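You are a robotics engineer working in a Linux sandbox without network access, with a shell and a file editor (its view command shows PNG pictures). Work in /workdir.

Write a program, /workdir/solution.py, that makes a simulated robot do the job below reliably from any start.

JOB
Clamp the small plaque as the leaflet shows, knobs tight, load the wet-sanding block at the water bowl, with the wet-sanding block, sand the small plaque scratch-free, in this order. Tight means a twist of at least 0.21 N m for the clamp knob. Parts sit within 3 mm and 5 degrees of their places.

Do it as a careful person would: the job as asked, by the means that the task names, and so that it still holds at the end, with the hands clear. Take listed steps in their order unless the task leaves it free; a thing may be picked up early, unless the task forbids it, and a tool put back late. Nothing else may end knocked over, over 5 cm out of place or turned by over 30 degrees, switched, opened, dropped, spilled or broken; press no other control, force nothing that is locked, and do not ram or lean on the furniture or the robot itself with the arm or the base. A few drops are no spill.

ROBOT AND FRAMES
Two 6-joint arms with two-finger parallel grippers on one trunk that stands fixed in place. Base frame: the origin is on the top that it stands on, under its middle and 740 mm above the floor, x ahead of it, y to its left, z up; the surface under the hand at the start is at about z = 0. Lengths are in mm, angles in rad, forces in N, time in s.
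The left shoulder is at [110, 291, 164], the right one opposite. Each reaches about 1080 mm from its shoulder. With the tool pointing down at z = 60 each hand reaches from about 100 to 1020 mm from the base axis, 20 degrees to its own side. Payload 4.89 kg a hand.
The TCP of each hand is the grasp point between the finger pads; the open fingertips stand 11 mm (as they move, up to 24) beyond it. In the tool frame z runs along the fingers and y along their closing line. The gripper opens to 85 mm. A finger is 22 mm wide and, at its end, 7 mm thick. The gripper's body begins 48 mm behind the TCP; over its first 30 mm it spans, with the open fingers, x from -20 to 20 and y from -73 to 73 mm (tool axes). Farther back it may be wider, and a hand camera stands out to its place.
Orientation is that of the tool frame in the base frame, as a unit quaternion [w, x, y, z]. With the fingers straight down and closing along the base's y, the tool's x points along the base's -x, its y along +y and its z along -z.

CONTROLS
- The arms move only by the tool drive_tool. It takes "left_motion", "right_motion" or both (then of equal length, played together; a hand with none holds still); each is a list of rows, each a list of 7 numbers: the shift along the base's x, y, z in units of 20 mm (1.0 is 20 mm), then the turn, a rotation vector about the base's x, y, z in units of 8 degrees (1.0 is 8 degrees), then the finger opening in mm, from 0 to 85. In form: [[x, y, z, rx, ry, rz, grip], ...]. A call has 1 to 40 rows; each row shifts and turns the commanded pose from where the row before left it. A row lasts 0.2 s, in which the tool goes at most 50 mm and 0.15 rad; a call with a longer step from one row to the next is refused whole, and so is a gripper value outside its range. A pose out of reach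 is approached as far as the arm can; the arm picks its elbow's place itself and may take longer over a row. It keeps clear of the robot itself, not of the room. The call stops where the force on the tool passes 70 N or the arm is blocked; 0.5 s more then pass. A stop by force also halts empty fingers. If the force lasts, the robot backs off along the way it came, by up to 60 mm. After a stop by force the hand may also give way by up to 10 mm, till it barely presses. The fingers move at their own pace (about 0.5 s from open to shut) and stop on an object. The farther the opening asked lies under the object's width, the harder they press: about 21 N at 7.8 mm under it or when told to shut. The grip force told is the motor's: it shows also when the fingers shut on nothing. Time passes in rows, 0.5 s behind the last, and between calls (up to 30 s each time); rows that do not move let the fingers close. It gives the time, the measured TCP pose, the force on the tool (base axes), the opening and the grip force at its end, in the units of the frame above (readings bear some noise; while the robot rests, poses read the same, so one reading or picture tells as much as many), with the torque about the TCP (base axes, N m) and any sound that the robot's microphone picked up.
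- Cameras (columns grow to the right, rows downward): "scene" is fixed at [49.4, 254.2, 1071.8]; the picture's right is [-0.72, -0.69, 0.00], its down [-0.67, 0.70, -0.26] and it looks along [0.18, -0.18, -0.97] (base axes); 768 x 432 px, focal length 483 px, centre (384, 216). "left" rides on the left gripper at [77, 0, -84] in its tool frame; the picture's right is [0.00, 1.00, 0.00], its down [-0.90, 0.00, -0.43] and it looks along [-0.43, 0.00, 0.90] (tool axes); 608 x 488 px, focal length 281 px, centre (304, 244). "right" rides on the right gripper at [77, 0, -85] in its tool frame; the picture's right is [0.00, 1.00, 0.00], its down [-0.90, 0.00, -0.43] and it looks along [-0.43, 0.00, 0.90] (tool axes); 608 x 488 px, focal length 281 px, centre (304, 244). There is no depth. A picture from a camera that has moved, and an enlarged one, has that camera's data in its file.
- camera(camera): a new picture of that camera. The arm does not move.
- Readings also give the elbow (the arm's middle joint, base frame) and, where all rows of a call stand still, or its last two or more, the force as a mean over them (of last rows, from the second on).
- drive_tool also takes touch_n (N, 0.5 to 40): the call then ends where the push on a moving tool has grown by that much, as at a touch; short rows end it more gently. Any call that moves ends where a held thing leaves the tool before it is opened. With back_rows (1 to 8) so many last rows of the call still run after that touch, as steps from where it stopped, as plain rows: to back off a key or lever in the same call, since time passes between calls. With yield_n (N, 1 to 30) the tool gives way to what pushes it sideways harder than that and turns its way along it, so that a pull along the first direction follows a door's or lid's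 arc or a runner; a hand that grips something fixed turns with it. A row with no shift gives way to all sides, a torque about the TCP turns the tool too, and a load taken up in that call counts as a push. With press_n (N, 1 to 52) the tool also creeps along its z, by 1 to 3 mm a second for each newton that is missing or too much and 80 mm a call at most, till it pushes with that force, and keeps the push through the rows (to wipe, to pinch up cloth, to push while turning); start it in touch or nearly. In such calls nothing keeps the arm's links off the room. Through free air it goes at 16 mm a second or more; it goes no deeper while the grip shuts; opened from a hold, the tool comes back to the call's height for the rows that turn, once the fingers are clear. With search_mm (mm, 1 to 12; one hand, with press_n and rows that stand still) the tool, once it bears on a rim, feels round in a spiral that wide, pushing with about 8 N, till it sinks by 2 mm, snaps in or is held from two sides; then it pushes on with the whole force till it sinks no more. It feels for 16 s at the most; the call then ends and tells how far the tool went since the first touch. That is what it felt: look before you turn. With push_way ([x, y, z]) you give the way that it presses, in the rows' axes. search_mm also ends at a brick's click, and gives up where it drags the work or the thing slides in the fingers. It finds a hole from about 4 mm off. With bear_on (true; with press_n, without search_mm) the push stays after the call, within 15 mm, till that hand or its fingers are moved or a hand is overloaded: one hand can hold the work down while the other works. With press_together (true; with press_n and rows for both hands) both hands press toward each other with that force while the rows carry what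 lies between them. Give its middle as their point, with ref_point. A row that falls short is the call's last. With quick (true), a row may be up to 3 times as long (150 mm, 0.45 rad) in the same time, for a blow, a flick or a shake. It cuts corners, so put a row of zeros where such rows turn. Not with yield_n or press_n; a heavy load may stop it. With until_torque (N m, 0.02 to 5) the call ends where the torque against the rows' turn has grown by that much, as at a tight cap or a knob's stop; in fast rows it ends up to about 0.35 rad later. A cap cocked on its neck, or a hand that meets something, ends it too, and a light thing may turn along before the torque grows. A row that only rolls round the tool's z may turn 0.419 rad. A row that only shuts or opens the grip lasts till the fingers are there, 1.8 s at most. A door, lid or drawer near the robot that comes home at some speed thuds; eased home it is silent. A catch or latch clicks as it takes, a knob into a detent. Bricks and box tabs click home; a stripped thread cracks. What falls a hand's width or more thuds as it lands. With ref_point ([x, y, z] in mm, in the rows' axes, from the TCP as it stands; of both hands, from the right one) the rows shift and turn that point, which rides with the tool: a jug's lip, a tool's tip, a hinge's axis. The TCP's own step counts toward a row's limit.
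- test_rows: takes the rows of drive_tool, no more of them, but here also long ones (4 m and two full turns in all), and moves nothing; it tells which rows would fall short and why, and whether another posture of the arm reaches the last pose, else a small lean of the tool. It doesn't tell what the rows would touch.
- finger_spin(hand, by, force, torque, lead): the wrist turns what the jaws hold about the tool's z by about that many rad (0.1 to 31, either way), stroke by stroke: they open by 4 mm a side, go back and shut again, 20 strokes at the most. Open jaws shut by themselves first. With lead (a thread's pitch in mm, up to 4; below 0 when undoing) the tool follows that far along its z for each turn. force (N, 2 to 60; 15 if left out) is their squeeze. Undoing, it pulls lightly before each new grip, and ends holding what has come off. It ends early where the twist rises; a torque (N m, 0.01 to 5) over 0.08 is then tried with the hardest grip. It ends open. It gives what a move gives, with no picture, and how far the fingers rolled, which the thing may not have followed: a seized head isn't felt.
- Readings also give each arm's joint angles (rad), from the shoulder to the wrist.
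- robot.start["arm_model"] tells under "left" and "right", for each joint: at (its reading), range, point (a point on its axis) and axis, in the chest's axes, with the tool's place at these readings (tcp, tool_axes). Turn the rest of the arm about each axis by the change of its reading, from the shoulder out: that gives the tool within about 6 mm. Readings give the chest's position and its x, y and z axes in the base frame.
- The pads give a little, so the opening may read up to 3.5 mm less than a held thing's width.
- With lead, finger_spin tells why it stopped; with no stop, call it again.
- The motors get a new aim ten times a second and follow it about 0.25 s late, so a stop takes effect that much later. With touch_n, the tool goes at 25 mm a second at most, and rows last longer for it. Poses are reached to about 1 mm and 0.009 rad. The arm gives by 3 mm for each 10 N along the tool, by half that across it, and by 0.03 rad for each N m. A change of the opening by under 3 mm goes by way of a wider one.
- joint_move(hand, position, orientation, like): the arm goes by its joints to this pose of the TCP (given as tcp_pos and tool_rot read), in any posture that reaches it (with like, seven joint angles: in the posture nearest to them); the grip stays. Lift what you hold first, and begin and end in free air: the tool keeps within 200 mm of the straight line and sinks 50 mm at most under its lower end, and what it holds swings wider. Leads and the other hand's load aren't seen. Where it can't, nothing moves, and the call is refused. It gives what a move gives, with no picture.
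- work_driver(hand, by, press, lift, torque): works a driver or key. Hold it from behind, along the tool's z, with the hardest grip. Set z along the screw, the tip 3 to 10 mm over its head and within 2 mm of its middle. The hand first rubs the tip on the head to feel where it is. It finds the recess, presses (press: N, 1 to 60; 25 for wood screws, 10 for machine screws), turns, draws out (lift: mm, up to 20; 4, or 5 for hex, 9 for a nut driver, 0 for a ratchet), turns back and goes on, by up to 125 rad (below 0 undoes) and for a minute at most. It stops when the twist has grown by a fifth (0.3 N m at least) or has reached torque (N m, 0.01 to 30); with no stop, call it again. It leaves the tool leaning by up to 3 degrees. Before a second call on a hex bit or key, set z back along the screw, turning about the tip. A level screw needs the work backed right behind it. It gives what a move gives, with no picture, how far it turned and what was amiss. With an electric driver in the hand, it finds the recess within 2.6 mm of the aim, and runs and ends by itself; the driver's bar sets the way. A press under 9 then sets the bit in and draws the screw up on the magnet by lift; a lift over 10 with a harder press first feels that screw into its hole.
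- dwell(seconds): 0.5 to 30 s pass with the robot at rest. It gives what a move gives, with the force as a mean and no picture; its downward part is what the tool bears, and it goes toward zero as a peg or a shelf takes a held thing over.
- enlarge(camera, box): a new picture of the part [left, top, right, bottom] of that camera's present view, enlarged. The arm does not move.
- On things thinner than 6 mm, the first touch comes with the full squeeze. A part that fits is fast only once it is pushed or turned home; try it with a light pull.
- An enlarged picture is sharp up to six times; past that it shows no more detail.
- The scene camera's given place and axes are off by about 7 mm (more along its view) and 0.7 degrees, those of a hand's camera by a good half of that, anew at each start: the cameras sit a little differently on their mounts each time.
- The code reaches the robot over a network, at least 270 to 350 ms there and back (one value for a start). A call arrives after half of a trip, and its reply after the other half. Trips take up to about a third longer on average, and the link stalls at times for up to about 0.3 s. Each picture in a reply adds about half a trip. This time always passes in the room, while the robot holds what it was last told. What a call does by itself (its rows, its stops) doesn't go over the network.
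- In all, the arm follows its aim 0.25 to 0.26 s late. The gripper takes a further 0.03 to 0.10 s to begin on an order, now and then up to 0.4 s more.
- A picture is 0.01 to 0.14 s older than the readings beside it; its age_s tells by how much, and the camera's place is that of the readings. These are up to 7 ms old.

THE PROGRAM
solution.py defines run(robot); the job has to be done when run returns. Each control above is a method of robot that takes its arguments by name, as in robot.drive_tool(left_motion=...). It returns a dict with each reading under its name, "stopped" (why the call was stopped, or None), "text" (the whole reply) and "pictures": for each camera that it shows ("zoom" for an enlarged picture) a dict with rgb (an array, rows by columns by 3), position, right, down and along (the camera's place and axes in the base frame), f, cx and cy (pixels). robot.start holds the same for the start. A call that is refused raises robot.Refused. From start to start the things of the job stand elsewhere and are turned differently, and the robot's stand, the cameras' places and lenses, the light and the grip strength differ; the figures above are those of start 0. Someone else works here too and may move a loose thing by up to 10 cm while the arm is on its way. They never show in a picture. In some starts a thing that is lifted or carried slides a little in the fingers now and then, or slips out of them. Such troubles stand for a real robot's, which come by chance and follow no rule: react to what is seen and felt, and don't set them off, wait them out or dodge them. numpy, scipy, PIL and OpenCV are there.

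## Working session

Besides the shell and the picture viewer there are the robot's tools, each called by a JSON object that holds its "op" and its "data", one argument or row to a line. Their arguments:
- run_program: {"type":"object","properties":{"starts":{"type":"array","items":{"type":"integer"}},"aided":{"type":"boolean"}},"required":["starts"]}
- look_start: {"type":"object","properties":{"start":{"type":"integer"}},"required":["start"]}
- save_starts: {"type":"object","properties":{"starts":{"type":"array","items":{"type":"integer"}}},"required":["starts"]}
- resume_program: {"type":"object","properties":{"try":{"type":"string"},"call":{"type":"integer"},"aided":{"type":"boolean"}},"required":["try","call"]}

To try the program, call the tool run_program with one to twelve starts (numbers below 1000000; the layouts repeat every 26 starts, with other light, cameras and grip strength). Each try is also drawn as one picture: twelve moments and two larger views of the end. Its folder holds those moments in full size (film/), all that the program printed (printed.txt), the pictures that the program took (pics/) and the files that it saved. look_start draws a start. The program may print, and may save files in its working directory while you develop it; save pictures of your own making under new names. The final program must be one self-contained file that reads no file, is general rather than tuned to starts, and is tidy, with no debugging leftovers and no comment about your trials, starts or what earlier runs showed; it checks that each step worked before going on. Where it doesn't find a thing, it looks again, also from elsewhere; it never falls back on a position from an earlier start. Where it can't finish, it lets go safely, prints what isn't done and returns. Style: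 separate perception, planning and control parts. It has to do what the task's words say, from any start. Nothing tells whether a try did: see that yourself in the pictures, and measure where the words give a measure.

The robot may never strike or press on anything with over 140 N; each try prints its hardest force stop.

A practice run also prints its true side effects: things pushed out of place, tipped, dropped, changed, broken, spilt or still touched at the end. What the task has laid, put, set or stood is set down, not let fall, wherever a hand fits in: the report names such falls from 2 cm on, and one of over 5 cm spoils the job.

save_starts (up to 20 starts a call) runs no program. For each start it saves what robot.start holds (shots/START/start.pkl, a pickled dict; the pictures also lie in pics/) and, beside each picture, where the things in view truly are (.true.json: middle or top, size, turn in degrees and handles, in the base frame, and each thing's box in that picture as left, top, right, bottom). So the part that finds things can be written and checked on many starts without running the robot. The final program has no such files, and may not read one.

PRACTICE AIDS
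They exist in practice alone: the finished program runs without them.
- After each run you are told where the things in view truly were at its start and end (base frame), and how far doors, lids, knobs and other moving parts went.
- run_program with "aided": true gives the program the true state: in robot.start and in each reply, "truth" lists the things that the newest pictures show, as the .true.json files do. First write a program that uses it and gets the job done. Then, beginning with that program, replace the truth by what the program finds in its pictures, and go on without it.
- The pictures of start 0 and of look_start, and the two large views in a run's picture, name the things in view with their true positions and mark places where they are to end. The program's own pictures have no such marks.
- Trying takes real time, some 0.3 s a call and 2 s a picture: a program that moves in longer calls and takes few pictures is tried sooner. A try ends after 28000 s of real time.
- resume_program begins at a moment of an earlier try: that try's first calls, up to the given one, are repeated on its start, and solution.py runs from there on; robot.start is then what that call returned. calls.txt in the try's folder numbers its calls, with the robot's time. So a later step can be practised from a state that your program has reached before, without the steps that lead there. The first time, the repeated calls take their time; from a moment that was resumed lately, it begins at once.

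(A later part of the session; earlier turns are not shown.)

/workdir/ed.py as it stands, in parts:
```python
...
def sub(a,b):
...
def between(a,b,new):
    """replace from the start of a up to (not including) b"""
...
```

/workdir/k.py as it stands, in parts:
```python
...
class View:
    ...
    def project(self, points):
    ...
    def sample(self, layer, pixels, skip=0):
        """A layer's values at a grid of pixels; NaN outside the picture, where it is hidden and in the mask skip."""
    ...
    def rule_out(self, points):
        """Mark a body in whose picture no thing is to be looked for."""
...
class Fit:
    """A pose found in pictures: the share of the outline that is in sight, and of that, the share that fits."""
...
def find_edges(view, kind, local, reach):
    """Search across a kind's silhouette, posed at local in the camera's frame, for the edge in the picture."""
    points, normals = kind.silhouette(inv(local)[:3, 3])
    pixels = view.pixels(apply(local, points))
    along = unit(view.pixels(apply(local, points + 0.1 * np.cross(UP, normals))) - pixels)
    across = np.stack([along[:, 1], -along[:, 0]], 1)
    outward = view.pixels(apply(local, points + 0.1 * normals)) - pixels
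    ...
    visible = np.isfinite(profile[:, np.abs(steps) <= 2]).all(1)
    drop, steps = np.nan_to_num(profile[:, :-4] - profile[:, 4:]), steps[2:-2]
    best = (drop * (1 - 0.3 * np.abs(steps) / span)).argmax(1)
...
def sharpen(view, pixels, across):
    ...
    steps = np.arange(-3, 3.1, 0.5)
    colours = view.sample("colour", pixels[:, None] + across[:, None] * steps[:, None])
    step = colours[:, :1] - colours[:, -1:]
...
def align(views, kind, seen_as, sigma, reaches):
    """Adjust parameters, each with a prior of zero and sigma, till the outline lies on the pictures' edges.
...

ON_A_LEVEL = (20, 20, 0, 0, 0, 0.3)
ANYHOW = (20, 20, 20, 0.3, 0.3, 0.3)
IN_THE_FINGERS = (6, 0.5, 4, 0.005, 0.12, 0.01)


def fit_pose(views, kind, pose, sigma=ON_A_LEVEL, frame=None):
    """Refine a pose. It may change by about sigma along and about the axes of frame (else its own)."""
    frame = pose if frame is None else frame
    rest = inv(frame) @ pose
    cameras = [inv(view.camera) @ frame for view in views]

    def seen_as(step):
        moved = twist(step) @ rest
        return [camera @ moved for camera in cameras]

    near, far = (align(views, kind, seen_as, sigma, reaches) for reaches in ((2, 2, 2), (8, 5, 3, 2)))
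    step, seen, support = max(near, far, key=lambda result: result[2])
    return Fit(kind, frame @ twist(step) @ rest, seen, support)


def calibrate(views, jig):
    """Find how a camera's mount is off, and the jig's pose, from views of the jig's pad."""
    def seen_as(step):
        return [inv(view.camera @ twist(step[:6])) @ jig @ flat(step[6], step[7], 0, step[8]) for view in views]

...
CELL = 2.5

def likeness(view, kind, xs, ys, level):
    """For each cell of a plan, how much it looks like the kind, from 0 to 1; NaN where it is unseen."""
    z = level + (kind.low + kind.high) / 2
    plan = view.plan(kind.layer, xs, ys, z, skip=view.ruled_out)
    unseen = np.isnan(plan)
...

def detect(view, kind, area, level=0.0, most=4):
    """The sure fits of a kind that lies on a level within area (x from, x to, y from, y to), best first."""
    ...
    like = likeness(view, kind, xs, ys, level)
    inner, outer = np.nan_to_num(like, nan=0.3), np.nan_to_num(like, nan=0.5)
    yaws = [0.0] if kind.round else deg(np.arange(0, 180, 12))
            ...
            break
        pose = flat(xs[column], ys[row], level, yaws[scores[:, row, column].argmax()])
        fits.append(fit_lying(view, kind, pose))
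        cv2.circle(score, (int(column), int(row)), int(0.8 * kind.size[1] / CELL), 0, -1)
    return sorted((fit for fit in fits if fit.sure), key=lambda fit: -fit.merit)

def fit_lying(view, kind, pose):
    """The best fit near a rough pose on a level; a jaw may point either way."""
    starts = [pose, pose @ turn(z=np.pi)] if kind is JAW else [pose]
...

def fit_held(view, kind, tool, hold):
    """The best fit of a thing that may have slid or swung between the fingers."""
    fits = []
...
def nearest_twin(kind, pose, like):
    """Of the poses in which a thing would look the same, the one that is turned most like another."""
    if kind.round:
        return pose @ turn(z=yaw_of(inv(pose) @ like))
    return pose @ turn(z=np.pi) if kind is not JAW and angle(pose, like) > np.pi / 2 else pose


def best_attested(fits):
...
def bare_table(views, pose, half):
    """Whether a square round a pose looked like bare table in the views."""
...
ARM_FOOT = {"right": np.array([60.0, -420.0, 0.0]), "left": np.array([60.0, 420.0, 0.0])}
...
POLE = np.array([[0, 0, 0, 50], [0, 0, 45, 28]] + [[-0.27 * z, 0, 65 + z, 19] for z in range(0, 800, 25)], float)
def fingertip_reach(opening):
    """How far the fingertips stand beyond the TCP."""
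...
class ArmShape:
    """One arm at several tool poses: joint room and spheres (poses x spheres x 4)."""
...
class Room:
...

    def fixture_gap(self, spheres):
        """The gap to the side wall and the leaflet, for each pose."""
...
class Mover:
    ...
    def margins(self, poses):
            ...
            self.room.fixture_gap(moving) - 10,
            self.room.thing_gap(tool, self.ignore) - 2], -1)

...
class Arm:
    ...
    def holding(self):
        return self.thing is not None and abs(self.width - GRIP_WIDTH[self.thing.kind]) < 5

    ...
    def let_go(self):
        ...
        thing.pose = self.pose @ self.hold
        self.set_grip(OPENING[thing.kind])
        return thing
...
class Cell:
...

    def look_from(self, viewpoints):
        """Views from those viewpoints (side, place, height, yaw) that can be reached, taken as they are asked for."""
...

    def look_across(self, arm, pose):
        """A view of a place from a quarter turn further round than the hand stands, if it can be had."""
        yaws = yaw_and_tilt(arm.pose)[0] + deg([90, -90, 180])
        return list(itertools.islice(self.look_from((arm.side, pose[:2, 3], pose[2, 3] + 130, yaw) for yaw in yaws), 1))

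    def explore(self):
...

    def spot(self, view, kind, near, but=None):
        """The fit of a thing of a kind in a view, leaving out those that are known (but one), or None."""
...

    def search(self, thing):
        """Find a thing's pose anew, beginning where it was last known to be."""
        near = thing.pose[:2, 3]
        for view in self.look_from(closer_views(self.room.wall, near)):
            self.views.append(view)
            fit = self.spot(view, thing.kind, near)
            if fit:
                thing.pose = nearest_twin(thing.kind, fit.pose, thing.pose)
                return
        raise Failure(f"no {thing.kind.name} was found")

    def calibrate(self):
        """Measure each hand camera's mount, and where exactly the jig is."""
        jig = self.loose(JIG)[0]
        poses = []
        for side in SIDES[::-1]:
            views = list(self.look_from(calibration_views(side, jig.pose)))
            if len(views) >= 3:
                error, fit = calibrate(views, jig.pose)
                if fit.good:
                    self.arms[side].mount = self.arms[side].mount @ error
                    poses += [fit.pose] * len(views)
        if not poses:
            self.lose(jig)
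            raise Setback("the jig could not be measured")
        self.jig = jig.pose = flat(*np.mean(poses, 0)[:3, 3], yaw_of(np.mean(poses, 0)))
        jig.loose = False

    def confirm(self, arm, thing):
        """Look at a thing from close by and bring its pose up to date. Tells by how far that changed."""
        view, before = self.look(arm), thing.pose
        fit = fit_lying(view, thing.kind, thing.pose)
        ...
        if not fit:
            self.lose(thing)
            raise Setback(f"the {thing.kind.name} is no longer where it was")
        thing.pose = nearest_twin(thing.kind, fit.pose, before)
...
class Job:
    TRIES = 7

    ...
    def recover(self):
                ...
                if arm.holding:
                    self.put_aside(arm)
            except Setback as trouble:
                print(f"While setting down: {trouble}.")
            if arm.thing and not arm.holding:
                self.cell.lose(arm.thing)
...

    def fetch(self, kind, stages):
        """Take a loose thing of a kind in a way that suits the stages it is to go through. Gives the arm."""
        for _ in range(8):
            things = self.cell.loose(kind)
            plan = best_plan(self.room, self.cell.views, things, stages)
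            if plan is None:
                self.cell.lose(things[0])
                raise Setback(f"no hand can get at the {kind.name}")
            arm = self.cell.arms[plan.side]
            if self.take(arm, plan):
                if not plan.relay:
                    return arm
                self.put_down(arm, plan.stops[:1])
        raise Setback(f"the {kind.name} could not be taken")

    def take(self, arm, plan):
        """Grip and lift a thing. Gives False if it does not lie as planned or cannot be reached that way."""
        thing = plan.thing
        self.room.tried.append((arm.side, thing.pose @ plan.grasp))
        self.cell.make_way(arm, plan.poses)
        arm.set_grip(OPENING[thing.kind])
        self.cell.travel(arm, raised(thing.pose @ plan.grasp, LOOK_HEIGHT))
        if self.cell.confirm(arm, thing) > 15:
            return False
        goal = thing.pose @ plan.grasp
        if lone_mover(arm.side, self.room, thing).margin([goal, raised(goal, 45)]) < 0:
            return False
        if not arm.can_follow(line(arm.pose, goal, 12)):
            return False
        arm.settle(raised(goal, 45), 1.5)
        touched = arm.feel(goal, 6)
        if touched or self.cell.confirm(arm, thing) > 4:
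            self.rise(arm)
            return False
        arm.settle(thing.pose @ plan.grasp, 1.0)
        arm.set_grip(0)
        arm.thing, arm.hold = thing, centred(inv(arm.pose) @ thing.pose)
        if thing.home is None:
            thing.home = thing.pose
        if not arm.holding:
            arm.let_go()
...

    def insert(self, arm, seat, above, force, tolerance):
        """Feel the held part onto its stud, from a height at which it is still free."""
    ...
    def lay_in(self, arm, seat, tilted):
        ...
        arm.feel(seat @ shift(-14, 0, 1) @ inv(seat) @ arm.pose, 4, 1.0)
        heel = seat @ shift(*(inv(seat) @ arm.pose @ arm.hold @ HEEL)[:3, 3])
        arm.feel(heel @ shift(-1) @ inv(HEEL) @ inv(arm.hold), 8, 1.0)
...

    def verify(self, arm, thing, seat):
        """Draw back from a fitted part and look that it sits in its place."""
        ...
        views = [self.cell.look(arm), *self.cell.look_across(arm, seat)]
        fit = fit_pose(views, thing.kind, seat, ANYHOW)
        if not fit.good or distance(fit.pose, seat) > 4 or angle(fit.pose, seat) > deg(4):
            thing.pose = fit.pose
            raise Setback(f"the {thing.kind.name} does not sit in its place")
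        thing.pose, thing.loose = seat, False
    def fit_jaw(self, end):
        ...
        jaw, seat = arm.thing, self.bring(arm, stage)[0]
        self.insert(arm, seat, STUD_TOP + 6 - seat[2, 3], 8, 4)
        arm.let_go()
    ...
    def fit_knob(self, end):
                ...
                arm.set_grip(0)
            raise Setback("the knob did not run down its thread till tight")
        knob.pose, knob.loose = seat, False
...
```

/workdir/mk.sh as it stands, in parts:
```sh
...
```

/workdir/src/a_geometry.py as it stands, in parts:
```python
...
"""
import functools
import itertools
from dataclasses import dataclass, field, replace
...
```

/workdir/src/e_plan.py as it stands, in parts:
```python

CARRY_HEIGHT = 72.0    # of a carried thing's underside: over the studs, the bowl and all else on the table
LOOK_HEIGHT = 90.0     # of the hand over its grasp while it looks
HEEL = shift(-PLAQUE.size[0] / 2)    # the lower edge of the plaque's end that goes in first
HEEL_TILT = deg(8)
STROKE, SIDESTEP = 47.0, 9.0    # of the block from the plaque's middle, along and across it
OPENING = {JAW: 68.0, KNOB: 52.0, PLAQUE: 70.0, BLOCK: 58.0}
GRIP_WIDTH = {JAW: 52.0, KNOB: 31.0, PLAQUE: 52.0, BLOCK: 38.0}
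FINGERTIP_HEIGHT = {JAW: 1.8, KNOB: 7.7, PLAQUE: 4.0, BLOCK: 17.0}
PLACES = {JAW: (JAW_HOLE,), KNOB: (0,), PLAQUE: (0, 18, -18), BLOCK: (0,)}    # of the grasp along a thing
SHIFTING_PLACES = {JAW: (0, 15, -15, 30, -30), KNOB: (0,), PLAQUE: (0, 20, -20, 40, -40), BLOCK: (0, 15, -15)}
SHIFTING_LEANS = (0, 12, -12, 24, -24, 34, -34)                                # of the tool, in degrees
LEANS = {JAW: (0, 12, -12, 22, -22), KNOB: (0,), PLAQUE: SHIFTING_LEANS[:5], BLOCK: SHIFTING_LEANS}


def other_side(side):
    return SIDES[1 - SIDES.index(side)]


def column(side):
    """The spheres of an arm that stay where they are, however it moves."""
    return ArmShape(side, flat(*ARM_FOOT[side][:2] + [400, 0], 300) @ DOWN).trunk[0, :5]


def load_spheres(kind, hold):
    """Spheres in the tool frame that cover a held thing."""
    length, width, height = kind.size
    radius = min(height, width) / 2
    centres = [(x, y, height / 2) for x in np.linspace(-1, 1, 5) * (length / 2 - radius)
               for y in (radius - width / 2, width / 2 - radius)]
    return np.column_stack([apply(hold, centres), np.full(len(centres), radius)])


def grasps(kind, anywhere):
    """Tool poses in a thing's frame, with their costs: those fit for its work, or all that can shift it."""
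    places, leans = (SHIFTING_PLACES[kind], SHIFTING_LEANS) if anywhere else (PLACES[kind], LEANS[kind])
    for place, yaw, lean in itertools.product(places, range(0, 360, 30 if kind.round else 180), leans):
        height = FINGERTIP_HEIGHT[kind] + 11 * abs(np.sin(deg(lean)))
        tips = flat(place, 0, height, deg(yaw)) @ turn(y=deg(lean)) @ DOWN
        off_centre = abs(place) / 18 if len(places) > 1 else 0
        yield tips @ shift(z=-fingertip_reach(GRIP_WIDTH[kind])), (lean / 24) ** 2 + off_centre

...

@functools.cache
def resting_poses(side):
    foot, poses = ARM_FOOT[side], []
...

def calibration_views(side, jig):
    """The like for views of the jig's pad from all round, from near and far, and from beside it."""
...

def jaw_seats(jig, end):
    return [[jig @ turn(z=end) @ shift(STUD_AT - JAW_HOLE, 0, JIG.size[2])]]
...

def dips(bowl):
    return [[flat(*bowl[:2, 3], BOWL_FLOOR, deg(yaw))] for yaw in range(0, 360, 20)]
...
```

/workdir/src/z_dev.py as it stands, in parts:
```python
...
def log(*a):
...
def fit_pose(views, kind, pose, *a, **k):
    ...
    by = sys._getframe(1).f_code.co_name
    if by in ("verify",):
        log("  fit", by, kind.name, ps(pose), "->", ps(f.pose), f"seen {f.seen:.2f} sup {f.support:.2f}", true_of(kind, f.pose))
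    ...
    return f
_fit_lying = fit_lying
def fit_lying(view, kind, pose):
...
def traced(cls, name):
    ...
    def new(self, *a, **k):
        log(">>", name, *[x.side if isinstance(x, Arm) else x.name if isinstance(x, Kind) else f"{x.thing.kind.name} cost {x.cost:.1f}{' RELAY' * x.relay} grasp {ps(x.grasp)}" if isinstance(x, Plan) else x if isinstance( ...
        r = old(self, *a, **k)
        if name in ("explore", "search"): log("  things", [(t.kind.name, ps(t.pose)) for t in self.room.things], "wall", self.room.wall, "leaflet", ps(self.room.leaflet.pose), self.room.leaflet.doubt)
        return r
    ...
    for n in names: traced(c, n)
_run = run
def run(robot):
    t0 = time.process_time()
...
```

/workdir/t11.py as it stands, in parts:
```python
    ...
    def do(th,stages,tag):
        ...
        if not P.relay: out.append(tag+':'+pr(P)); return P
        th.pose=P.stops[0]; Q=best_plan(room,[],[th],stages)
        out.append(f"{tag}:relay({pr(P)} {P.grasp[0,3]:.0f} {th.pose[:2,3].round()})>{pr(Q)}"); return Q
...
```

```bash
cd /workdir && cp -r src src_bak1 && cat > src/a2_things.py <<'EOF'


# ----------------------------------------------------------------------------
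# The things of the job
# ----------------------------------------------------------------------------

@dataclass(eq=False)
class Kind:
    """A kind of thing. Its frame lies in the middle of its underside, x along its length."""
    name: str
    size: tuple            # length, width and height overall
    outline: np.ndarray    # of the body that shows in pictures ...
    low: float             # ... which reaches from this height ...
    high: float            # ... to this one
    layer: str             # the picture's layer in which that body stands out
    levels: tuple          # that layer's value where it is surely not, and where it surely is
    contrast: float        # the weakest edge that counts
    slack: float           # how far a true edge may lie from the outline
    least_match: float     # the poorest template match that is worth a closer look
    reddest: float = 1.0   # what is redder than this is something else
    round: bool = False
    least_support: float = 0.7    # the share of its visible outline that has to show as an edge
    foot: np.ndarray = None       # the corners of a dark part under the body
    ups: tuple = ((0, 0, 1),)     # the directions in its frame that may point up when it is at rest

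    def __post_init__(self):
        self.middle = (self.low + self.high) / 2 * UP
        self.hull = prism(self.outline, 0, self.size[2])
        if self.foot is not None:
            self.hull = np.concatenate([prism(self.outline, self.low, self.size[2]), self.foot])
        lows, highs = np.split(prism(self.outline, self.low, self.high), 2)
        faces = unit(np.cross(lows - np.roll(lows, 1, 0), UP))
        samples = []
        for k, face in enumerate(faces):
            for start, end, other in ((highs[k - 1], highs[k], UP), (lows[k - 1], lows[k], -UP),
                                      (lows[k - 1], highs[k - 1], faces[k - 1])):
                length = np.linalg.norm(end - start)
                count = max(int(length / 3.5), int(length > 0))
                samples += [(point, unit(end - start), face, other) for point in np.linspace(start, end, count + 2)[1:-1]]
        self.edges = np.array(samples)

    def silhouette(self, eye):
        """Points on the edges that bound the body as seen from eye, with the edges' ways and outward normals."""
        points, ways, one, two = np.moveaxis(self.edges, 1, 0)
        chosen = (((eye - points) * one).sum(1) > 0) != (((eye - points) * two).sum(1) > 0)
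        return points[chosen], ways[chosen], (one + two)[chosen]

    def lowest(self, pose):
        return apply(pose, self.hull)[:, 2].min()

    def resting(self, up):
        """The pose on the table, over the origin, in which a direction of the thing's frame points up."""
        axis = unit(np.cross(up, UP)) if abs(up[2]) < 0.999 else np.array([0.0, 1.0, 0.0])
        pose = turn(*(axis * np.arccos(np.clip(up[2], -1, 1)))) @ shift(*-self.middle)
        return raised(pose, -self.lowest(pose))


JAW_OUTLINE = np.array([(45, -26), (45, 26), (-45, 26), (-33.3, 14.2), (-33.3, -14.2), (-45, -26)])
JAW = Kind("jig jaw", (91, 52, 12), JAW_OUTLINE, 0.5, 12.4, "blue", (0.08, 0.18), 0.04, 1.2, 0.5)
KNOB = Kind("clamp knob", (32, 32, 20), circle(15.9, 36), 6.2, 19.8, "dark", (0.08, 0.24), 0.04, 1.5, 0.55, 0.07,
            round=True, least_support=0.85, foot=prism(circle(9, 12), 0, 6),
            ups=((0, 0, 1), (0, 0, -1), (1, 0, 0), (0.65, 0, 0.76)))
PLAQUE = Kind("plaque", (124, 52, 18), box(124, 52, 13), 0, 18, "yellow", (0.05, 0.095), 0.02, 1.8, 0.45, 0.125)
BLOCK = Kind("sanding block", (62, 40, 42), box(59, 37.2, 2), 13, 41, "orange", (0.17, 0.27), 0.05, 2.0, 0.6,
             foot=prism(box(62, 40), 0, 13), ups=((0, 0, 1), (0, 0, -1), (1, 0, 0), (0, 1, 0)))
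BOWL = Kind("water bowl", (141, 141, 45), circle(70.5, 60), 45, 45, "light", (-0.02, 0.02), 0.04, 2.5, 0.35, 0.1, True)
JIG = Kind("jig", (310, 120, 16), box(96, 56), 16.4, 16.4, "dark", (0.2, 0.45), 0.12, 0.8, 0.8, 0.1)
STUD = replace(KNOB, name="stud", size=(8, 8, 46))

JAW_HOLE = 27.5      # of the stud's hole, along a jaw
STUD_AT = 124.0      # of the studs, along the jig
THREAD_PITCH = 1.25
THREAD_LENGTH = 7.6  # by which a knob goes down from where its thread takes
THREAD_ANGLE = 2 * np.pi * THREAD_LENGTH / THREAD_PITCH
BOWL_FLOOR, BOWL_WALL = 5.0, 12.0


@dataclass(eq=False)
class Thing:
    kind: Kind
    pose: np.ndarray
    loose: bool = True
    home: np.ndarray = None    # where it lay when it was first gripped

    @property
    def middle(self):
        return apply(self.pose, self.kind.middle)

    @property
    def upright(self):
        return self.pose[2, 2] > 0.87

    def distance(self, points):
        size = np.array(self.kind.size, float)
        beyond = np.abs(apply(inv(self.pose @ shift(z=size[2] / 2)), points))
        if self.kind.round:
            beyond[..., 0], beyond[..., 1] = np.hypot(beyond[..., 0], beyond[..., 1]), 0
        beyond -= size / 2
        if self.kind is BOWL:
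            beyond[..., 0] = np.maximum(beyond[..., 0], -beyond[..., 0] - BOWL_WALL)
        return np.linalg.norm(np.maximum(beyond, 0), axis=-1) + np.minimum(beyond.max(-1), 0)

    def corners(self):
        return apply(self.pose, self.kind.hull)


EOF
sed -n '/^@dataclass$/,$p' src_bak1/a2_things.py >> src/a2_things.py
cat >> src/a_geometry.py <<'EOF'


def prism(outline, low, high):
    """The lower, then the upper corners of an upright prism."""
    return np.array([(x, y, z) for z in (low, high) for x, y in outline], float)
EOF
cat > e6.py <<'EOF'
from ed import *
# ---- perception
between('''    points, normals = kind.silhouette(inv(local)''','''    across = np.stack([along''','''    eye = inv(local)[:3, 3]
    points, ways, normals = kind.silhouette(eye)
    pixels = view.pixels(apply(local, points))
    along = unit(view.pixels(apply(local, points + 0.1 * ways)) - pixels)
''')
sub('''    drop, steps = np.nan_to_num''','''    if kind.foot is not None and unit(eye)[2] < 0.5:
        foot = cv2.convexHull(view.pixels(apply(local, kind.foot)).astype(np.float32))
        visible &= [cv2.pointPolygonTest(foot, tuple(pixel), False) < 0 for pixel in pixels]
    drop, steps = np.nan_to_num''')
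sub('''    colours = view.sample("colour", pixels[:, None] + across[:, None] * steps[:, None])''','''    colours = view.sample("colour", pixels[:, None] + across[:, None] * steps[:, None])''')
between('''ON_A_LEVEL =''','''def calibrate(views''','''ON_A_LEVEL = (20, 20, 0, 0, 0, 0.3)
ANYHOW = (20, 20, 20, 0.3, 0.3, 0.3)
UNROLLED = (20, 20, 20, 0.005, 0.3, 0.3)
IN_THE_FINGERS = (6, 0.5, 4, 0.005, 0.12, 0.01)
NEAR, FAR, VERY_FAR = (2, 2, 2), (8, 5, 3, 2), (14, 8, 4, 2)    # how far each round of a fit looks for edges


def fit_pose(views, kind, pose, sigma=ON_A_LEVEL, frame=None, ranges=(NEAR, FAR)):
    """Refine a pose. It may change by about sigma along and about the axes of frame (else level ones in its middle)."""
    if frame is None:
        frame = flat(*apply(pose, kind.middle), yaw_of(pose))
    rest = inv(frame) @ pose
    cameras = [inv(view.camera) @ frame for view in views]

    def seen_as(step):
        moved = twist(step) @ rest
        return [camera @ moved for camera in cameras]

    results = [align(views, kind, seen_as, sigma, reaches) for reaches in ranges]
    step, seen, support = max(results, key=lambda result: result[2])
    return Fit(kind, frame @ twist(step) @ rest, seen, support)


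''')
sub('''def likeness(view, kind, xs, ys, level):
    """For each cell of a plan, how much it looks like the kind, from 0 to 1; NaN where it is unseen."""
    z = level + (kind.low + kind.high) / 2
''','''def grid(area):
    """The xs and ys of a plan's cells over an area (x from, x to, y from, y to) and some way round it."""
    return np.arange(area[0] - 80, area[1] + 80, CELL), np.arange(area[2] - 80, area[3] + 80, CELL)


def likeness(view, kind, xs, ys):
    """For each cell of a plan, how much it looks like the kind, from 0 to 1; NaN where it is unseen."""
    z = kind.middle[2]
''')
between('''def detect(view, kind, area''','''    inner, outer =''','''def detect(view, kind, area, most=4):
    """The sure fits of things of a kind that stand upright on the table within an area, the best first."""
    xs, ys = grid(area)
    like = likeness(view, kind, xs, ys)
''')
sub('''        pose = flat(xs[column], ys[row], level, yaws[scores[:, row, column].argmax()])
        fits.append(fit_lying(view, kind, pose))
''','''        yaw = yaws[scores[:, row, column].argmax()]
        starts = [flat(xs[column], ys[row], 0, yaw + half) for half in ((0, np.pi) if kind is JAW else (0,))]
        fits.append(max((fit_pose([view], kind, start) for start in starts), key=lambda fit: fit.support))
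''')
between('''def fit_lying(view, kind, pose):
    """The best''','''def fit_held(view, kind, tool, hold):
    """''','''def sightings(view, kind, area):
    """Places on the lines of sight to whatever has about a kind's colour and size, however it lies."""
    if kind in (JIG, BOWL):
        return [apply(fit.pose, kind.middle) for fit in detect(view, kind, area)]
    xs, ys = grid(area)
    like = (likeness(view, kind, xs, ys) > 0.5).astype(np.uint8)
    _, _, sizes, centres = cv2.connectedComponentsWithStats(cv2.morphologyEx(like, cv2.MORPH_OPEN, np.ones((3, 3))))
    shares = sizes[:, cv2.CC_STAT_AREA] * CELL ** 2 / (kind.size[0] * kind.size[1])
    return [np.array([xs[0] + CELL * u, ys[0] + CELL * v, kind.middle[2]])
            for (u, v), share in zip(centres[1:], shares[1:]) if 0.2 < share < 3]


def triangulate(views, kind, near):
    """The point at which the views' lines of sight to a thing near a place meet."""
    weights, pulls = [0.01 * np.eye(3)], [0.01 * near]
    for view in views:
        places = sightings(view, kind, (near[0] - 40, near[0] + 40, near[1] - 40, near[1] + 40))
        for place in sorted(places, key=lambda place: np.linalg.norm(place - near))[:1]:
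            if np.linalg.norm(place - near) < 60:
                sight = unit(place - view.camera[:3, 3])
                weights.append(np.eye(3) - np.outer(sight, sight))
                pulls.append(weights[-1] @ place)
    return np.linalg.solve(np.sum(weights, 0), np.sum(pulls, 0))


def foot_darkness(views, fit):
    """How dark the views are where a fit puts the thing's dark foot."""
    if fit.kind.foot is None:
        return 0.0
    middle = fit.kind.foot.mean(0)
    points = apply(fit.pose, middle + 0.7 * (fit.kind.foot - middle))[None]
    return float(np.mean([np.nan_to_num(view.sample("dark", view.project(points))) for view in views]))


def locate(views, kind, near, levels):
    """The best fit of a thing near a place: in any attitude, on one of some levels or leaning on something."""
    def worth(fit):
        return fit.support + 0.3 * foot_darkness(views, fit)

    x, y, z = triangulate(views, kind, near)
    fits = []
    for up in kind.ups:
        resting = kind.resting(up)
        level = min(levels, key=lambda level: abs(level + apply(resting, kind.middle)[2] - z))
        for yaw in (0,) if kind.round and abs(up[2]) == 1 else deg(np.arange(0, 360, 30)):
            fits.append(fit_pose(views, kind, flat(x, y, level, yaw) @ resting, ranges=[VERY_FAR]))
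    fits.sort(key=worth, reverse=True)
    leaning = max((fit_pose(views, kind, fit.pose, ANYHOW, ranges=[FAR, VERY_FAR]) for fit in fits[:4]), key=worth)
    return leaning if worth(leaning) > worth(fits[0]) + 0.08 and kind not in (JIG, BOWL) else fits[0]


''')
sub('''        return pose @ turn(z=yaw_of(inv(pose) @ like))
    return pose @ turn(z=np.pi) if kind is not JAW and angle(pose, like) > np.pi / 2 else pose
''','''        return pose @ turn(z=yaw_of(inv(pose) @ like))
    twins = [pose] if kind is JAW else [pose, pose @ turn(z=np.pi)]
    return min(twins, key=lambda twin: angle(twin, like))
''')
# ---- room
sub('''    def fixture_gap(self, spheres):''','''    def levels(self, place):
        """The heights at which something may rest near a place."""
        near = [t for t in self.things if t.distance(np.array([*place[:2], t.middle[2]])) < (65 if t.kind is BOWL else 10)]
        return [0.0] + [BOWL_FLOOR if t.kind is BOWL else t.pose[2, 3] + t.kind.size[2] for t in near]

    def fixture_gap(self, spheres):''')
sub('''            self.room.thing_gap(tool, self.ignore) - 2], -1)''','''            self.room.thing_gap(tool, self.ignore) - 2,
            np.where(arm.hand[..., 3] > 12, arm.hand[..., 2] - arm.hand[..., 3], np.inf).min(-1) - 4], -1)''')
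sub('STUD_TOP + 6','STUD.size[2] + 6')
EOF
python e6.py
python - <<'EOF'
s=open('/workdir/src/e_plan.py').read()
i=s.index('@functools.cache\ndef resting_poses'); j=s.index('def jaw_seats(')
mid=s[i:j]; tail=s[j:]
head='''

CARRY_HEIGHT = 72.0    # of a carried thing's underside: over the studs, the bowl and all else on the table
LOOK_HEIGHT = 90.0     # of the hand over its grasp while it looks
HEEL = shift(-PLAQUE.size[0] / 2)    # the lower edge of the plaque's end that goes in first
HEEL_TILT = deg(8)
STROKE, SIDESTEP = 47.0, 9.0    # of the block from the plaque's middle, along and across it
FINGERTIP_HEIGHT = {JAW: 1.8, KNOB: 7.7, PLAQUE: 4.0, BLOCK: 17.0}
PLACES = {JAW: (JAW_HOLE,), KNOB: (0,), PLAQUE: (0, 18, -18), BLOCK: (0,)}    # of the grasp along a thing
SHIFTING_PLACES = {JAW: (0, 15, -15, 30, -30), KNOB: (0,), PLAQUE: (0, 20, -20, 40, -40), BLOCK: (0,)}
SHIFTING_LEANS = (0, 12, -12, 24, -24, 34, -34)                                # of the tool, in degrees
LEANS = {JAW: (0, 12, -12, 22, -22), KNOB: (0,), PLAQUE: SHIFTING_LEANS[:5], BLOCK: SHIFTING_LEANS}
QUARTER_COST = 8.0     # of each quarter turn by which a fallen thing still has to be righted


def other_side(side):
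    return SIDES[1 - SIDES.index(side)]


@functools.cache
def column(side):
    """The spheres of an arm that stay where they are, however it moves."""
    return ArmShape(side, flat(*ARM_FOOT[side][:2] + [400, 0], 300) @ DOWN).trunk[0, :5]


def load_spheres(kind, hold):
    """Spheres in the tool frame that cover a held thing."""
    length, width, height = kind.size
    radius = min(height, width) / 2
    centres = [(x, y, height / 2) for x in np.linspace(-1, 1, 5) * (length / 2 - radius)
               for y in (radius - width / 2, width / 2 - radius)]
    return np.column_stack([apply(hold, centres), np.full(len(centres), radius)])


def grip_width(kind, grasp):
    """The width of a thing between the fingers, for a tool pose in the thing's frame."""
    return kind.size[int(np.abs(grasp[:3, 1]).argmax())] - 1.0


def opening_for(kind, grasp):
    return min(grip_width(kind, grasp) + 19, 85.0)


@dataclass
class Plan:
    """How one arm takes a thing and where it goes with it."""
    thing: Thing
    grasp: np.ndarray             # the tool's pose in the thing's frame
    cost: float
    attitude: np.ndarray = None   # in which the thing is set down again, if it is only being shifted
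    side: str = None
    poses: list = None            # the tool's poses on the way
    place: np.ndarray = None      # where the thing goes first


def working_grasps(thing):
    """The grasps that suit an upright thing's work. A jaw is held at the hole that goes over the stud."""
    kind = thing.kind
    for place, yaw, lean in itertools.product(PLACES[kind], range(0, 360, 30 if kind.round else 180), LEANS[kind]):
        height = FINGERTIP_HEIGHT[kind] + 11 * abs(np.sin(deg(lean)))
        tips = flat(place, 0, height, deg(yaw)) @ turn(y=deg(lean)) @ DOWN
        grasp = tips @ shift(z=-fingertip_reach(grip_width(kind, tips)))
        yield Plan(thing, grasp, (lean / 24) ** 2 + (place != PLACES[kind][0]))


def rightings(thing):
    """Lines along which the fingers can close on a thing as it lies, each with a direction that can end up on top.

    Both are in the thing's frame. A thing is turned by a quarter at most; one that is upside down takes two goes.
    """
    kind, up = thing.kind, thing.pose[2, :3]
    lines = list(np.eye(3))
    if kind.round:
        lines = prism(circle(1, 12), 0, 0)[:6] if abs(up[2]) > 0.96 else [unit(np.cross(up, UP)), UP]
    for across in lines:
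        if abs(across @ up) < 0.45 and np.abs(across) @ kind.size < 70:
            aside = unit(np.cross(across, UP if across[2] == 0 else np.cross(up, UP) if kind.round else [0.0, 0, 1]))
            tops = [UP, -UP, aside, -aside]
            if across[2] == 1:
                tops = [unit(up * [1, 1, 0])] if kind.round else [*np.eye(3)[:2], *-np.eye(3)[:2]]
            for top in tops:
                if top @ up > -0.3 and top[2] > up[2] - 0.3:
                    yield from ((across, top), (-across, top))


def shifting_grasps(thing):
    """The grasps by which a thing can be set down elsewhere, and on the way be brought nearer to upright."""
    kind = thing.kind
    for (across, top), lean in itertools.product(rightings(thing), SHIFTING_LEANS):
        ups = np.array([unit(thing.pose[2, :3] - across * (across @ thing.pose[2, :3])), top])
        along = apply(turn(*(across * deg(lean))), -unit(ups.sum(0)))
        leans = np.arccos(np.clip(-ups @ along, -1, 1))
        if leans.max() > deg(58):
            continue
        floors = ((kind.hull - kind.middle) @ ups.T).min(0)
        heights = np.maximum(floors + 2 + 11 * np.sin(leans), -6)
        tips = kind.middle + np.linalg.lstsq(ups, heights, rcond=0.2)[0]
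        for place in SHIFTING_PLACES[kind]:
            grasp = np.eye(4)
            grasp[:3] = np.column_stack([np.cross(across, along), across, along, tips + [place, 0, 0]])
            cost = (lean / 24) ** 2 + abs(place) / 18 + QUARTER_COST * (1 - top[2])
            yield Plan(thing, grasp @ shift(z=-fingertip_reach(grip_width(kind, grasp))), cost, kind.resting(top))


def centred(kind, hold):
    """A thing's pose in the tool frame once the closing fingers have centred it and turned it square."""
    across = hold[:3, np.abs(hold[1, :3]).argmax()]
    across = across * np.sign(across[1])
    if kind.round and abs(hold[1, 2]) < 0.7:
        across = unit([0, 1, 0] - hold[1, 2] * hold[:3, 2])
    middle = apply(hold, kind.middle)
    return shift(middle[0], 0, middle[2]) @ turn(*np.cross(across, [0, 1, 0])) @ shift(*-middle) @ hold


def carried(kind, pose):
    """A pose lifted to where things are carried."""
    return raised(pose, max(CARRY_HEIGHT - kind.lowest(pose), 40.0))


def strain(margins):
    """The costs of sets of poses from their margins (sets x poses x limits): they grow as room gets scarce."""
    least = margins.min(1)
    want = np.clip(1 - least / [40, 20, 25, 35, 30, 8, 10], 0, None)
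    return np.where(least.min(1) < 0, np.inf, want ** 2 @ [2, 2, 4, 14, 2, 2, 2])


def empty_mover(side, room, thing, grasp):
    """An arm about to take a thing, with the other arm out of its way."""
    ignore = [t for t in room.things if t is thing or t.kind is JIG and thing.middle[2] > thing.kind.middle[2] + 3 and thing.upright
              or t.kind is JIG and thing.kind.lowest(thing.pose) > 3]
    return Mover(side, room, opening_for(thing.kind, grasp), None, column(other_side(side)), ignore)


def picks(room, plans):
    """Those of some plans for which a hand can get at the thing, with that hand, the best first."""
    found = []
    for side, plan in itertools.product(SIDES, plans):
        poses = [raised(plan.thing.pose @ plan.grasp, by) for by in (0, LOOK_HEIGHT / 2, LOOK_HEIGHT)]
        cost = plan.cost + 0.3 * (side == "left") + 2 * room.tries_at(side, poses[0])
        cost += strain(empty_mover(side, room, plan.thing, plan.grasp).margins(poses)[None])[0]
        if np.isfinite(cost):
            found.append(replace(plan, side=side, poses=poses, cost=cost))
    return sorted(found, key=lambda plan: plan.cost)


def best_choice(room, side, thing, grasp, stage, before):
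    """The best of a stage's choices for a held thing: its cost, the choice itself and the tool's poses for it.

    A stage is a list of choices; a choice is a list of the thing's poses, the main one first.
    """
    kind = thing.kind
    on_jig = kind.lowest(stage[0][0]) > 10
    loaded = Mover(side, room, grip_width(kind, grasp), load_spheres(kind, inv(grasp)), column(other_side(side)),
                   [t for t in room.things if t is thing or on_jig and not t.loose])
    ways = [[pose @ grasp for pose in (*choice, carried(kind, choice[0]))] for choice in stage]
    costs = strain(loaded.margins(ways).reshape(len(ways), len(ways[0]), -1))
    costs += [0.1 * angle(way[0], before) for way in ways]
    best = int(costs.argmin())
    return costs[best], stage[best], ways[best]


def extended(room, plan, stage):
    """A plan with a further stage."""
    cost, choice, poses = best_choice(room, plan.side, plan.thing, plan.grasp, stage, plan.poses[-1])
    return replace(plan, cost=plan.cost + cost, poses=plan.poses + poses,
                   place=choice[0] if plan.place is None else plan.place)


def transfer_plans(room, thing, stages):
    """The ways to take a thing through stages in one go, the best first."""
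    plans = picks(room, list(working_grasps(thing))) if thing.upright else []
    for stage in stages:
        plans = [plan for plan in (extended(room, plan, stage) for plan in plans) if np.isfinite(plan.cost)]
    return sorted(plans, key=lambda plan: plan.cost)


def free_spots(room, views, thing, near):
    """Places on the bare table, well apart, with room for a thing and the fingers, the nearest to near first.

    Each is given as poses turned all ways.
    """
    half = thing.kind.size[0] / 2 + 12
    places = np.array([(x, y, 10.0) for x in range(100, 560, 20) for y in range(-340, int(room.wall), 20)])
    discs = np.column_stack([places, np.full(len(places), max(half + 8, 62))])[:, None]
    clear = np.min([room.thing_gap(discs, (thing,)), room.fixture_gap(discs),
                    sphere_gap(discs, np.concatenate([POLE, *map(column, SIDES)])) - 30], axis=0) > 0
    given = []
    for place in sorted(places[clear, :2], key=lambda place: np.hypot(*(place - near[:2]))):
        if all(np.hypot(*(place - other)) > 55 for other in given) and bare_table(views, flat(*place), 0.8 * half):
            given.append(place)
            yield [flat(*place, 0, deg(yaw)) for yaw in range(0, 360, 45)]


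def outlook(room, thing, pose, stages):
    """The cost of the next move with a thing, were it set down in a pose."""
    moved = Thing(thing.kind, pose)
    later = replace(room, things=[moved if t is thing else t for t in room.things])
    plans = transfer_plans(later, moved, stages) if moved.upright else picks(later, list(shifting_grasps(moved)))
    return plans[0].cost if plans else np.inf


def relay_plans(room, views, thing, stages):
    """The ways to set a thing down somewhere else, from where it is easier to go on."""
    lifts = picks(room, list(shifting_grasps(thing)))
    lifts = [plan for side in SIDES for plan in [plan for plan in lifts if plan.side == side][:8]]
    plans = []
    for spots in itertools.islice(free_spots(room, views, thing, thing.middle), 12 * bool(lifts)):
        moves = [extended(room, plan, [[spot @ plan.attitude]]) for plan in lifts for spot in spots]
        for plan in sorted(moves, key=lambda plan: plan.cost)[:4]:
            if np.isfinite(plan.cost):
                plans.append(replace(plan, cost=plan.cost + 1 + outlook(room, thing, plan.place, stages)))
        plans = [plan for plan in plans if np.isfinite(plan.cost)]
        if len(plans) >= 12:
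            break
    return plans


def best_plan(room, views, things, stages):
    """The best way to get one of some things through stages, or towards that; None if there is none."""
    plans = [plan for thing in things for plan in transfer_plans(room, thing, stages)]
    if all(plan.cost > 5 for plan in plans):
        plans += [plan for thing in things for plan in relay_plans(room, views, thing, stages)]
    return min(plans, key=lambda plan: plan.cost + distance(plan.thing.pose, plan.place) / 400, default=None)


'''
mid=mid.replace('''def calibration_views(''','''def views_round(place):
    """The like for slanting views of a place from all sides."""
    for side, yaw in itertools.product(SIDES[::1 if place[1] < 380 else -1], deg([0, 120, 240, 180, 60, 300])):
        yield side, apply(flat(*place, yaw), [-65, 0, 0])[:2], 120, yaw


def calibration_views(''')
tail=tail.replace('''def dips(''','''def bedding_path(seat, now):
    """The plaque's poses as it is levelled with its heel pushed home, and is rocked sideways till it drops in."""
    home = seat @ shift(*(inv(seat) @ now @ HEEL)[:3, 3] - [3.2, 0, 0]) @ inv(HEEL)
    rocking = [home @ shift(y=2.5 * np.sin(phase)) for phase in np.linspace(0, 2 * np.pi, 16)]
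    return line(now, home, 1.0) + rocking + line(home, home @ shift(2.2), 0.7)


def dips(''')
open('/workdir/src/e_plan.py','w').write(head+mid+tail)
EOF
cat > e7.py <<'EOF'
from ed import *
sub('''            aside = unit(np.cross(across, UP if across[2] == 0 else np.cross(up, UP) if kind.round else [0.0, 0, 1]))
            tops = [UP, -UP, aside, -aside]
            if across[2] == 1:
''','''            tops = [UP, -UP, np.cross(across, UP), np.cross(UP, across)]
            if across[2] == 1:
''')
sub('''    ignore = [t for t in room.things if t is thing or t.kind is JIG and thing.middle[2] > thing.kind.middle[2] + 3 and thing.upright
              or t.kind is JIG and thing.kind.lowest(thing.pose) > 3]
''','''    off_table = thing.pose[2, 3] > 3 if thing.upright else thing.kind.lowest(thing.pose) > 3
    ignore = [t for t in room.things if t is thing or off_table and t.kind is JIG]
''')
# ---- control
sub('''abs(self.width - GRIP_WIDTH[self.thing.kind]) < 5''','''abs(self.width - grip_width(self.thing.kind, inv(self.hold))) < 5''')
sub('''self.set_grip(OPENING[thing.kind])''','''self.set_grip(opening_for(thing.kind, inv(self.hold)))''')
sub('''        return list(itertools.islice(self.look_from((arm.side, pose[:2, 3], pose[2, 3] + 130, yaw) for yaw in yaws), 1))
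''','''        return list(self.look_from(((arm.side, pose[:2, 3], pose[2, 3] + 130, yaw) for yaw in yaws), 1))
''')
between('''    def look_from(self, viewpoints):''','''    def look_across''','''    def look_from(self, viewpoints, most=np.inf):
        """Views from those viewpoints (side, place, height, yaw) that can be reached, taken as they are asked for."""
        for side, place, height, yaw in viewpoints:
            pose = vantage(side, self.room, place, height, yaw)
            if pose is None or most == 0:
                continue
            try:
                self.travel(self.arms[side], pose)
                self.arms[side].set_grip(85)
            except Setback:
                continue
            most -= 1
            yield self.look(self.arms[side])

''')
between('''    def spot(self''','''    def calibrate(self)''','''    def search(self, thing):
        """Find a thing's pose anew, beginning where it was last known to be."""
        kind, near, tried = thing.kind, thing.middle, []
        for view in self.look_from(closer_views(self.room.wall, near[:2])):
            places = sightings(self.without_twins(view, kind), kind, self.table_area())
            for place in sorted(places, key=lambda place: np.linalg.norm(place - near))[:3]:
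                if sum(np.linalg.norm(place - other) < 30 for other in tried) >= 2:
                    continue
                tried.append(place)
                views = [self.without_twins(each, kind) for each in self.look_from(views_round(place), 4)]
                fit = locate([view, *views], kind, place, self.room.levels(place))
                if fit.good and len(views) >= 2:
                    thing.pose = nearest_twin(kind, fit.pose, thing.pose)
                    return
        raise Failure(f"no {kind.name} was found")

    def without_twins(self, view, kind):
        """A view in which the known things of a kind are ruled out."""
        for thing in self.room.things:
            if thing.kind is kind:
                view.rule_out(thing.corners())
        return view

''')
sub('''        jig.loose = False
''','''        jig.loose = False
        self.room.things += [Thing(STUD, self.jig @ shift(x), False) for x in (STUD_AT, -STUD_AT)]
''')
between('''        view, before = self.look(arm), thing.pose''','''            self.lose(thing)
            raise Setback(f"the {thing.kind.name} is no longer''','''        before = thing.pose
        fit = fit_pose([self.look(arm)], thing.kind, before, ranges=(NEAR, FAR, VERY_FAR))
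        if not fit.good:
''')
# ---- job
between('''            if arm.thing and not arm.holding:''','''    def fetch(self''','''            if arm.thing:
                self.cell.lose(arm.thing)
                with contextlib.suppress(Setback):
                    arm.let_go()
            try:
                self.rise(arm)
            except Setback as trouble:
                print(f"While drawing back: {trouble}.")

    @staticmethod
    def rise(arm):
        """Draw a hand straight up to where it is clear of all things."""
        lowest = arm.thing.kind.lowest(arm.pose @ arm.hold) if arm.thing else arm.pose[2, 3] - 45
        if lowest < CARRY_HEIGHT - 3:
            arm.move(raised(arm.pose, CARRY_HEIGHT - lowest))

''')
sub('import functools\n','import contextlib\nimport functools\n')
between('''    def fetch(self''','''    def insert(self''','''    def fetch(self, kind, stages):
        """Take a loose thing of a kind in a way that suits the stages it is to go through. Gives the arm."""
        for _ in range(10):
            things = self.cell.loose(kind)
            things = [thing for thing in things if thing.home is not None] or things
            plan = best_plan(self.room, self.cell.views, things, stages)
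            if plan is None:
                self.cell.lose(things[0])
                raise Setback(f"no hand can get at the {kind.name}")
            arm = self.cell.arms[plan.side]
            if self.take(arm, plan):
                if plan.attitude is None:
                    return arm
                self.put_down(arm, [plan.place])
                self.cell.lose(plan.thing)
        raise Setback(f"the {kind.name} could not be taken")

    def take(self, arm, plan):
        """Grip and lift a thing. Gives False if it does not lie as planned or cannot be reached that way."""
        thing = plan.thing
        self.room.tried.append((arm.side, thing.pose @ plan.grasp))
        self.cell.make_way(arm, plan.poses)
        arm.set_grip(opening_for(thing.kind, plan.grasp))
        self.cell.travel(arm, raised(thing.pose @ plan.grasp, LOOK_HEIGHT))
        if self.cell.confirm(arm, thing) > 15:
            return False
        goal = thing.pose @ plan.grasp
        roomy = empty_mover(arm.side, self.room, thing, plan.grasp).margin([goal, raised(goal, 45)]) >= -1
        if not (roomy and arm.can_follow(line(arm.pose, goal, 12))):
            return False
        arm.settle(raised(goal, 45), 1.5)
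        short = arm.pose[2, 3] - goal[2, 3] + 1 if arm.feel(goal, 6) else 0
        if short > 5 or self.cell.confirm(arm, thing) > 4:
            self.rise(arm)
            return False
        arm.settle(raised(thing.pose @ plan.grasp, short), 1.0)
        arm.set_grip(0)
        arm.thing, arm.hold = thing, centred(thing.kind, inv(arm.pose) @ thing.pose)
        if thing.home is None:
            thing.home = thing.pose
        if not arm.holding:
            raise Setback(f"the fingers did not close on the {thing.kind.name}")
        self.rise(arm)
        return True

    def bring(self, arm, stage):
        """Carry the held thing over the best of a stage's choices, and look how it is held. Gives that choice."""
        grasp = inv(arm.hold)
        cost, choice, poses = best_choice(self.room, arm.side, arm.thing, grasp, stage, arm.pose)
        if not np.isfinite(cost):
            raise Setback(f"the {arm.thing.kind.name} cannot be brought to its place as it is held")
        if self.cell.mover(arm).margins(poses)[:, 3].min() < 0:
            self.cell.make_way(arm, poses)
        self.cell.travel(arm, poses[-1])
        self.cell.check_hold(arm)
        return choice

    def touch_down(self, arm, place, above):
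        """Lower the held thing from a height over a place till it bears. Gives its height over that place."""
        goal = place @ inv(arm.hold)
        arm.settle(raised(goal, above))
        arm.feel(raised(goal, -8), 3)
        return (arm.pose @ arm.hold)[2, 3] - place[2, 3]

    def put_down(self, arm, places):
        """Set the held thing down at the handiest of some places."""
        place = self.bring(arm, [[place] for place in places])[0]
        if self.touch_down(arm, place, 55) > 10:
            raise Setback(f"something is in the way of the {arm.thing.kind.name}")
        arm.let_go().pose = place
        self.rise(arm)

    def put_aside(self, arm):
        """Set the held thing down where it first lay, or else on a free spot, or else right below."""
        thing = arm.thing
        spare = free_spots(self.room, self.cell.views, thing, arm.pose[:3, 3])
        for places in itertools.chain([[thing.home]], itertools.islice(spare, 6)):
            try:
                self.rise(arm)
                return self.put_down(arm, places)
            except Setback:
                if not arm.holding:
                    raise
        arm.feel(raised(arm.pose, -250), 3)

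''')
between('''        heel = seat @ shift(*(inv(seat)''','''    def verify(''','''        arm.press(5, [pose @ inv(arm.hold) for pose in bedding_path(seat, arm.pose @ arm.hold)])

''')
sub('''fit = fit_pose(views, thing.kind, seat, ANYHOW)''','''fit = fit_pose(views, thing.kind, seat, UNROLLED)''')
sub('''            thing.pose = fit.pose
            raise Setback(f"the {thing.kind.name} does not sit''','''            self.cell.lose(thing)
            raise Setback(f"the {thing.kind.name} does not sit''')
sub('''            raise Setback("the knob did not run down its thread till tight")''','''                self.put_aside(arm)
            if not arm.thing:
                self.cell.lose(knob)
            raise Setback("the knob did not run down its thread till tight")''')
sub('TRIES = 7','TRIES = 10')
# ---- dev
between('''_fit_lying = fit_lying''','''_haze =''','''_locate = locate
def locate(views, kind, near, levels):
    f = _locate(views, kind, near, levels)
    log("  fit locate", kind.name, near, levels, "->", ps(f.pose), "up", f.pose[2, :3], f"seen {f.seen:.2f} sup {f.support:.2f}", true_of(kind, f.pose))
    return f
''')
sub('''if by in ("verify",):''','''if by in ("verify", "confirm"):''')
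sub("""{' RELAY' * x.relay}""","""{' RELAY' * (x.attitude is not None)}""")
sub('''        if name in ("explore", "search"): log''','''        if name in ("explore",): log''')
sub('''_run = run
''','''import os
START = int(os.getcwd().split("start")[-1]) if "start" in os.getcwd() else 0
RNG = np.random.default_rng(START); DROPS = {}
if START >= 100000:
    # practice: let things fall on purpose
    WHAT = {1: (KNOB,), 2: (JAW,), 3: (PLAQUE,), 4: (BLOCK,), 5: (KNOB, JAW, PLAQUE, BLOCK)}[START // 100000]
    _drive = Arm.drive
    def drive(self, poses, **options):
        by = sys._getframe(1).f_code.co_name
        if self.thing and self.thing.kind in WHAT and by == "try_travel" and self.thing.upright and DROPS.get(self.thing.kind, 0) < (3 if len(WHAT) == 1 else 1) and RNG.random() < 0.7:
            kind = self.thing.kind; DROPS[kind] = DROPS.get(kind, 0) + 1
            cut = int(RNG.integers(1, len(poses) + 1)) if RNG.random() < 0.7 else len(poses)
            _drive(self, poses[:cut])
            tilt = RNG.choice([-1, 1]) * RNG.uniform(0, {KNOB: 40, BLOCK: 35}.get(kind, 8))
            _drive(self, line(self.pose, self.pose @ turn(y=deg(tilt)), 10))
            log("DROP", kind.name, ps(self.pose)); self.grip = 85.0
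            _drive(self, [self.pose] * 2)
        return _drive(self, poses, **options)
    Arm.drive = drive
_run = run
''')
EOF
python e7.py; sh mk.sh; grep -n "OPENING\|GRIP_WIDTH\|lone_mover\|fit_lying\|\.stops\|\.relay\|self.choose" src/*.py; sed -i 's/P.relay/(P.attitude is not None)/; s/P.stops\[0\]/P.place/' t11.py; python t11.py 0 4 11 15 24
```

```text
0 2s  jaw:r0.2  jaw:r0.3 knob:r0.0 knob:r0.0 plaq:r0.1 block:r1.3 lean 24
4 1s  jaw:r0.1  jaw:r0.3 knob:r0.0 knob:r0.0 plaq:r3.7 block:r0.6 lean 12
11 1s  jaw:l2.1  jaw:r0.1 knob:l0.7 knob:r0.6 plaq:l1.7 block:l0.7 lean 12
15 5s  jaw:r0.5  jaw:r0.3 knob:r0.0 knob:r0.0 plaq:relay(r6.4 44 [ 100. -140.])>r0.2 block:r0.4 lean 12
24 1s  jaw:r1.5  jaw:r0.2 knob:l0.8 knob:r0.0 plaq:l4.2 block:l2.7 lean 12
```

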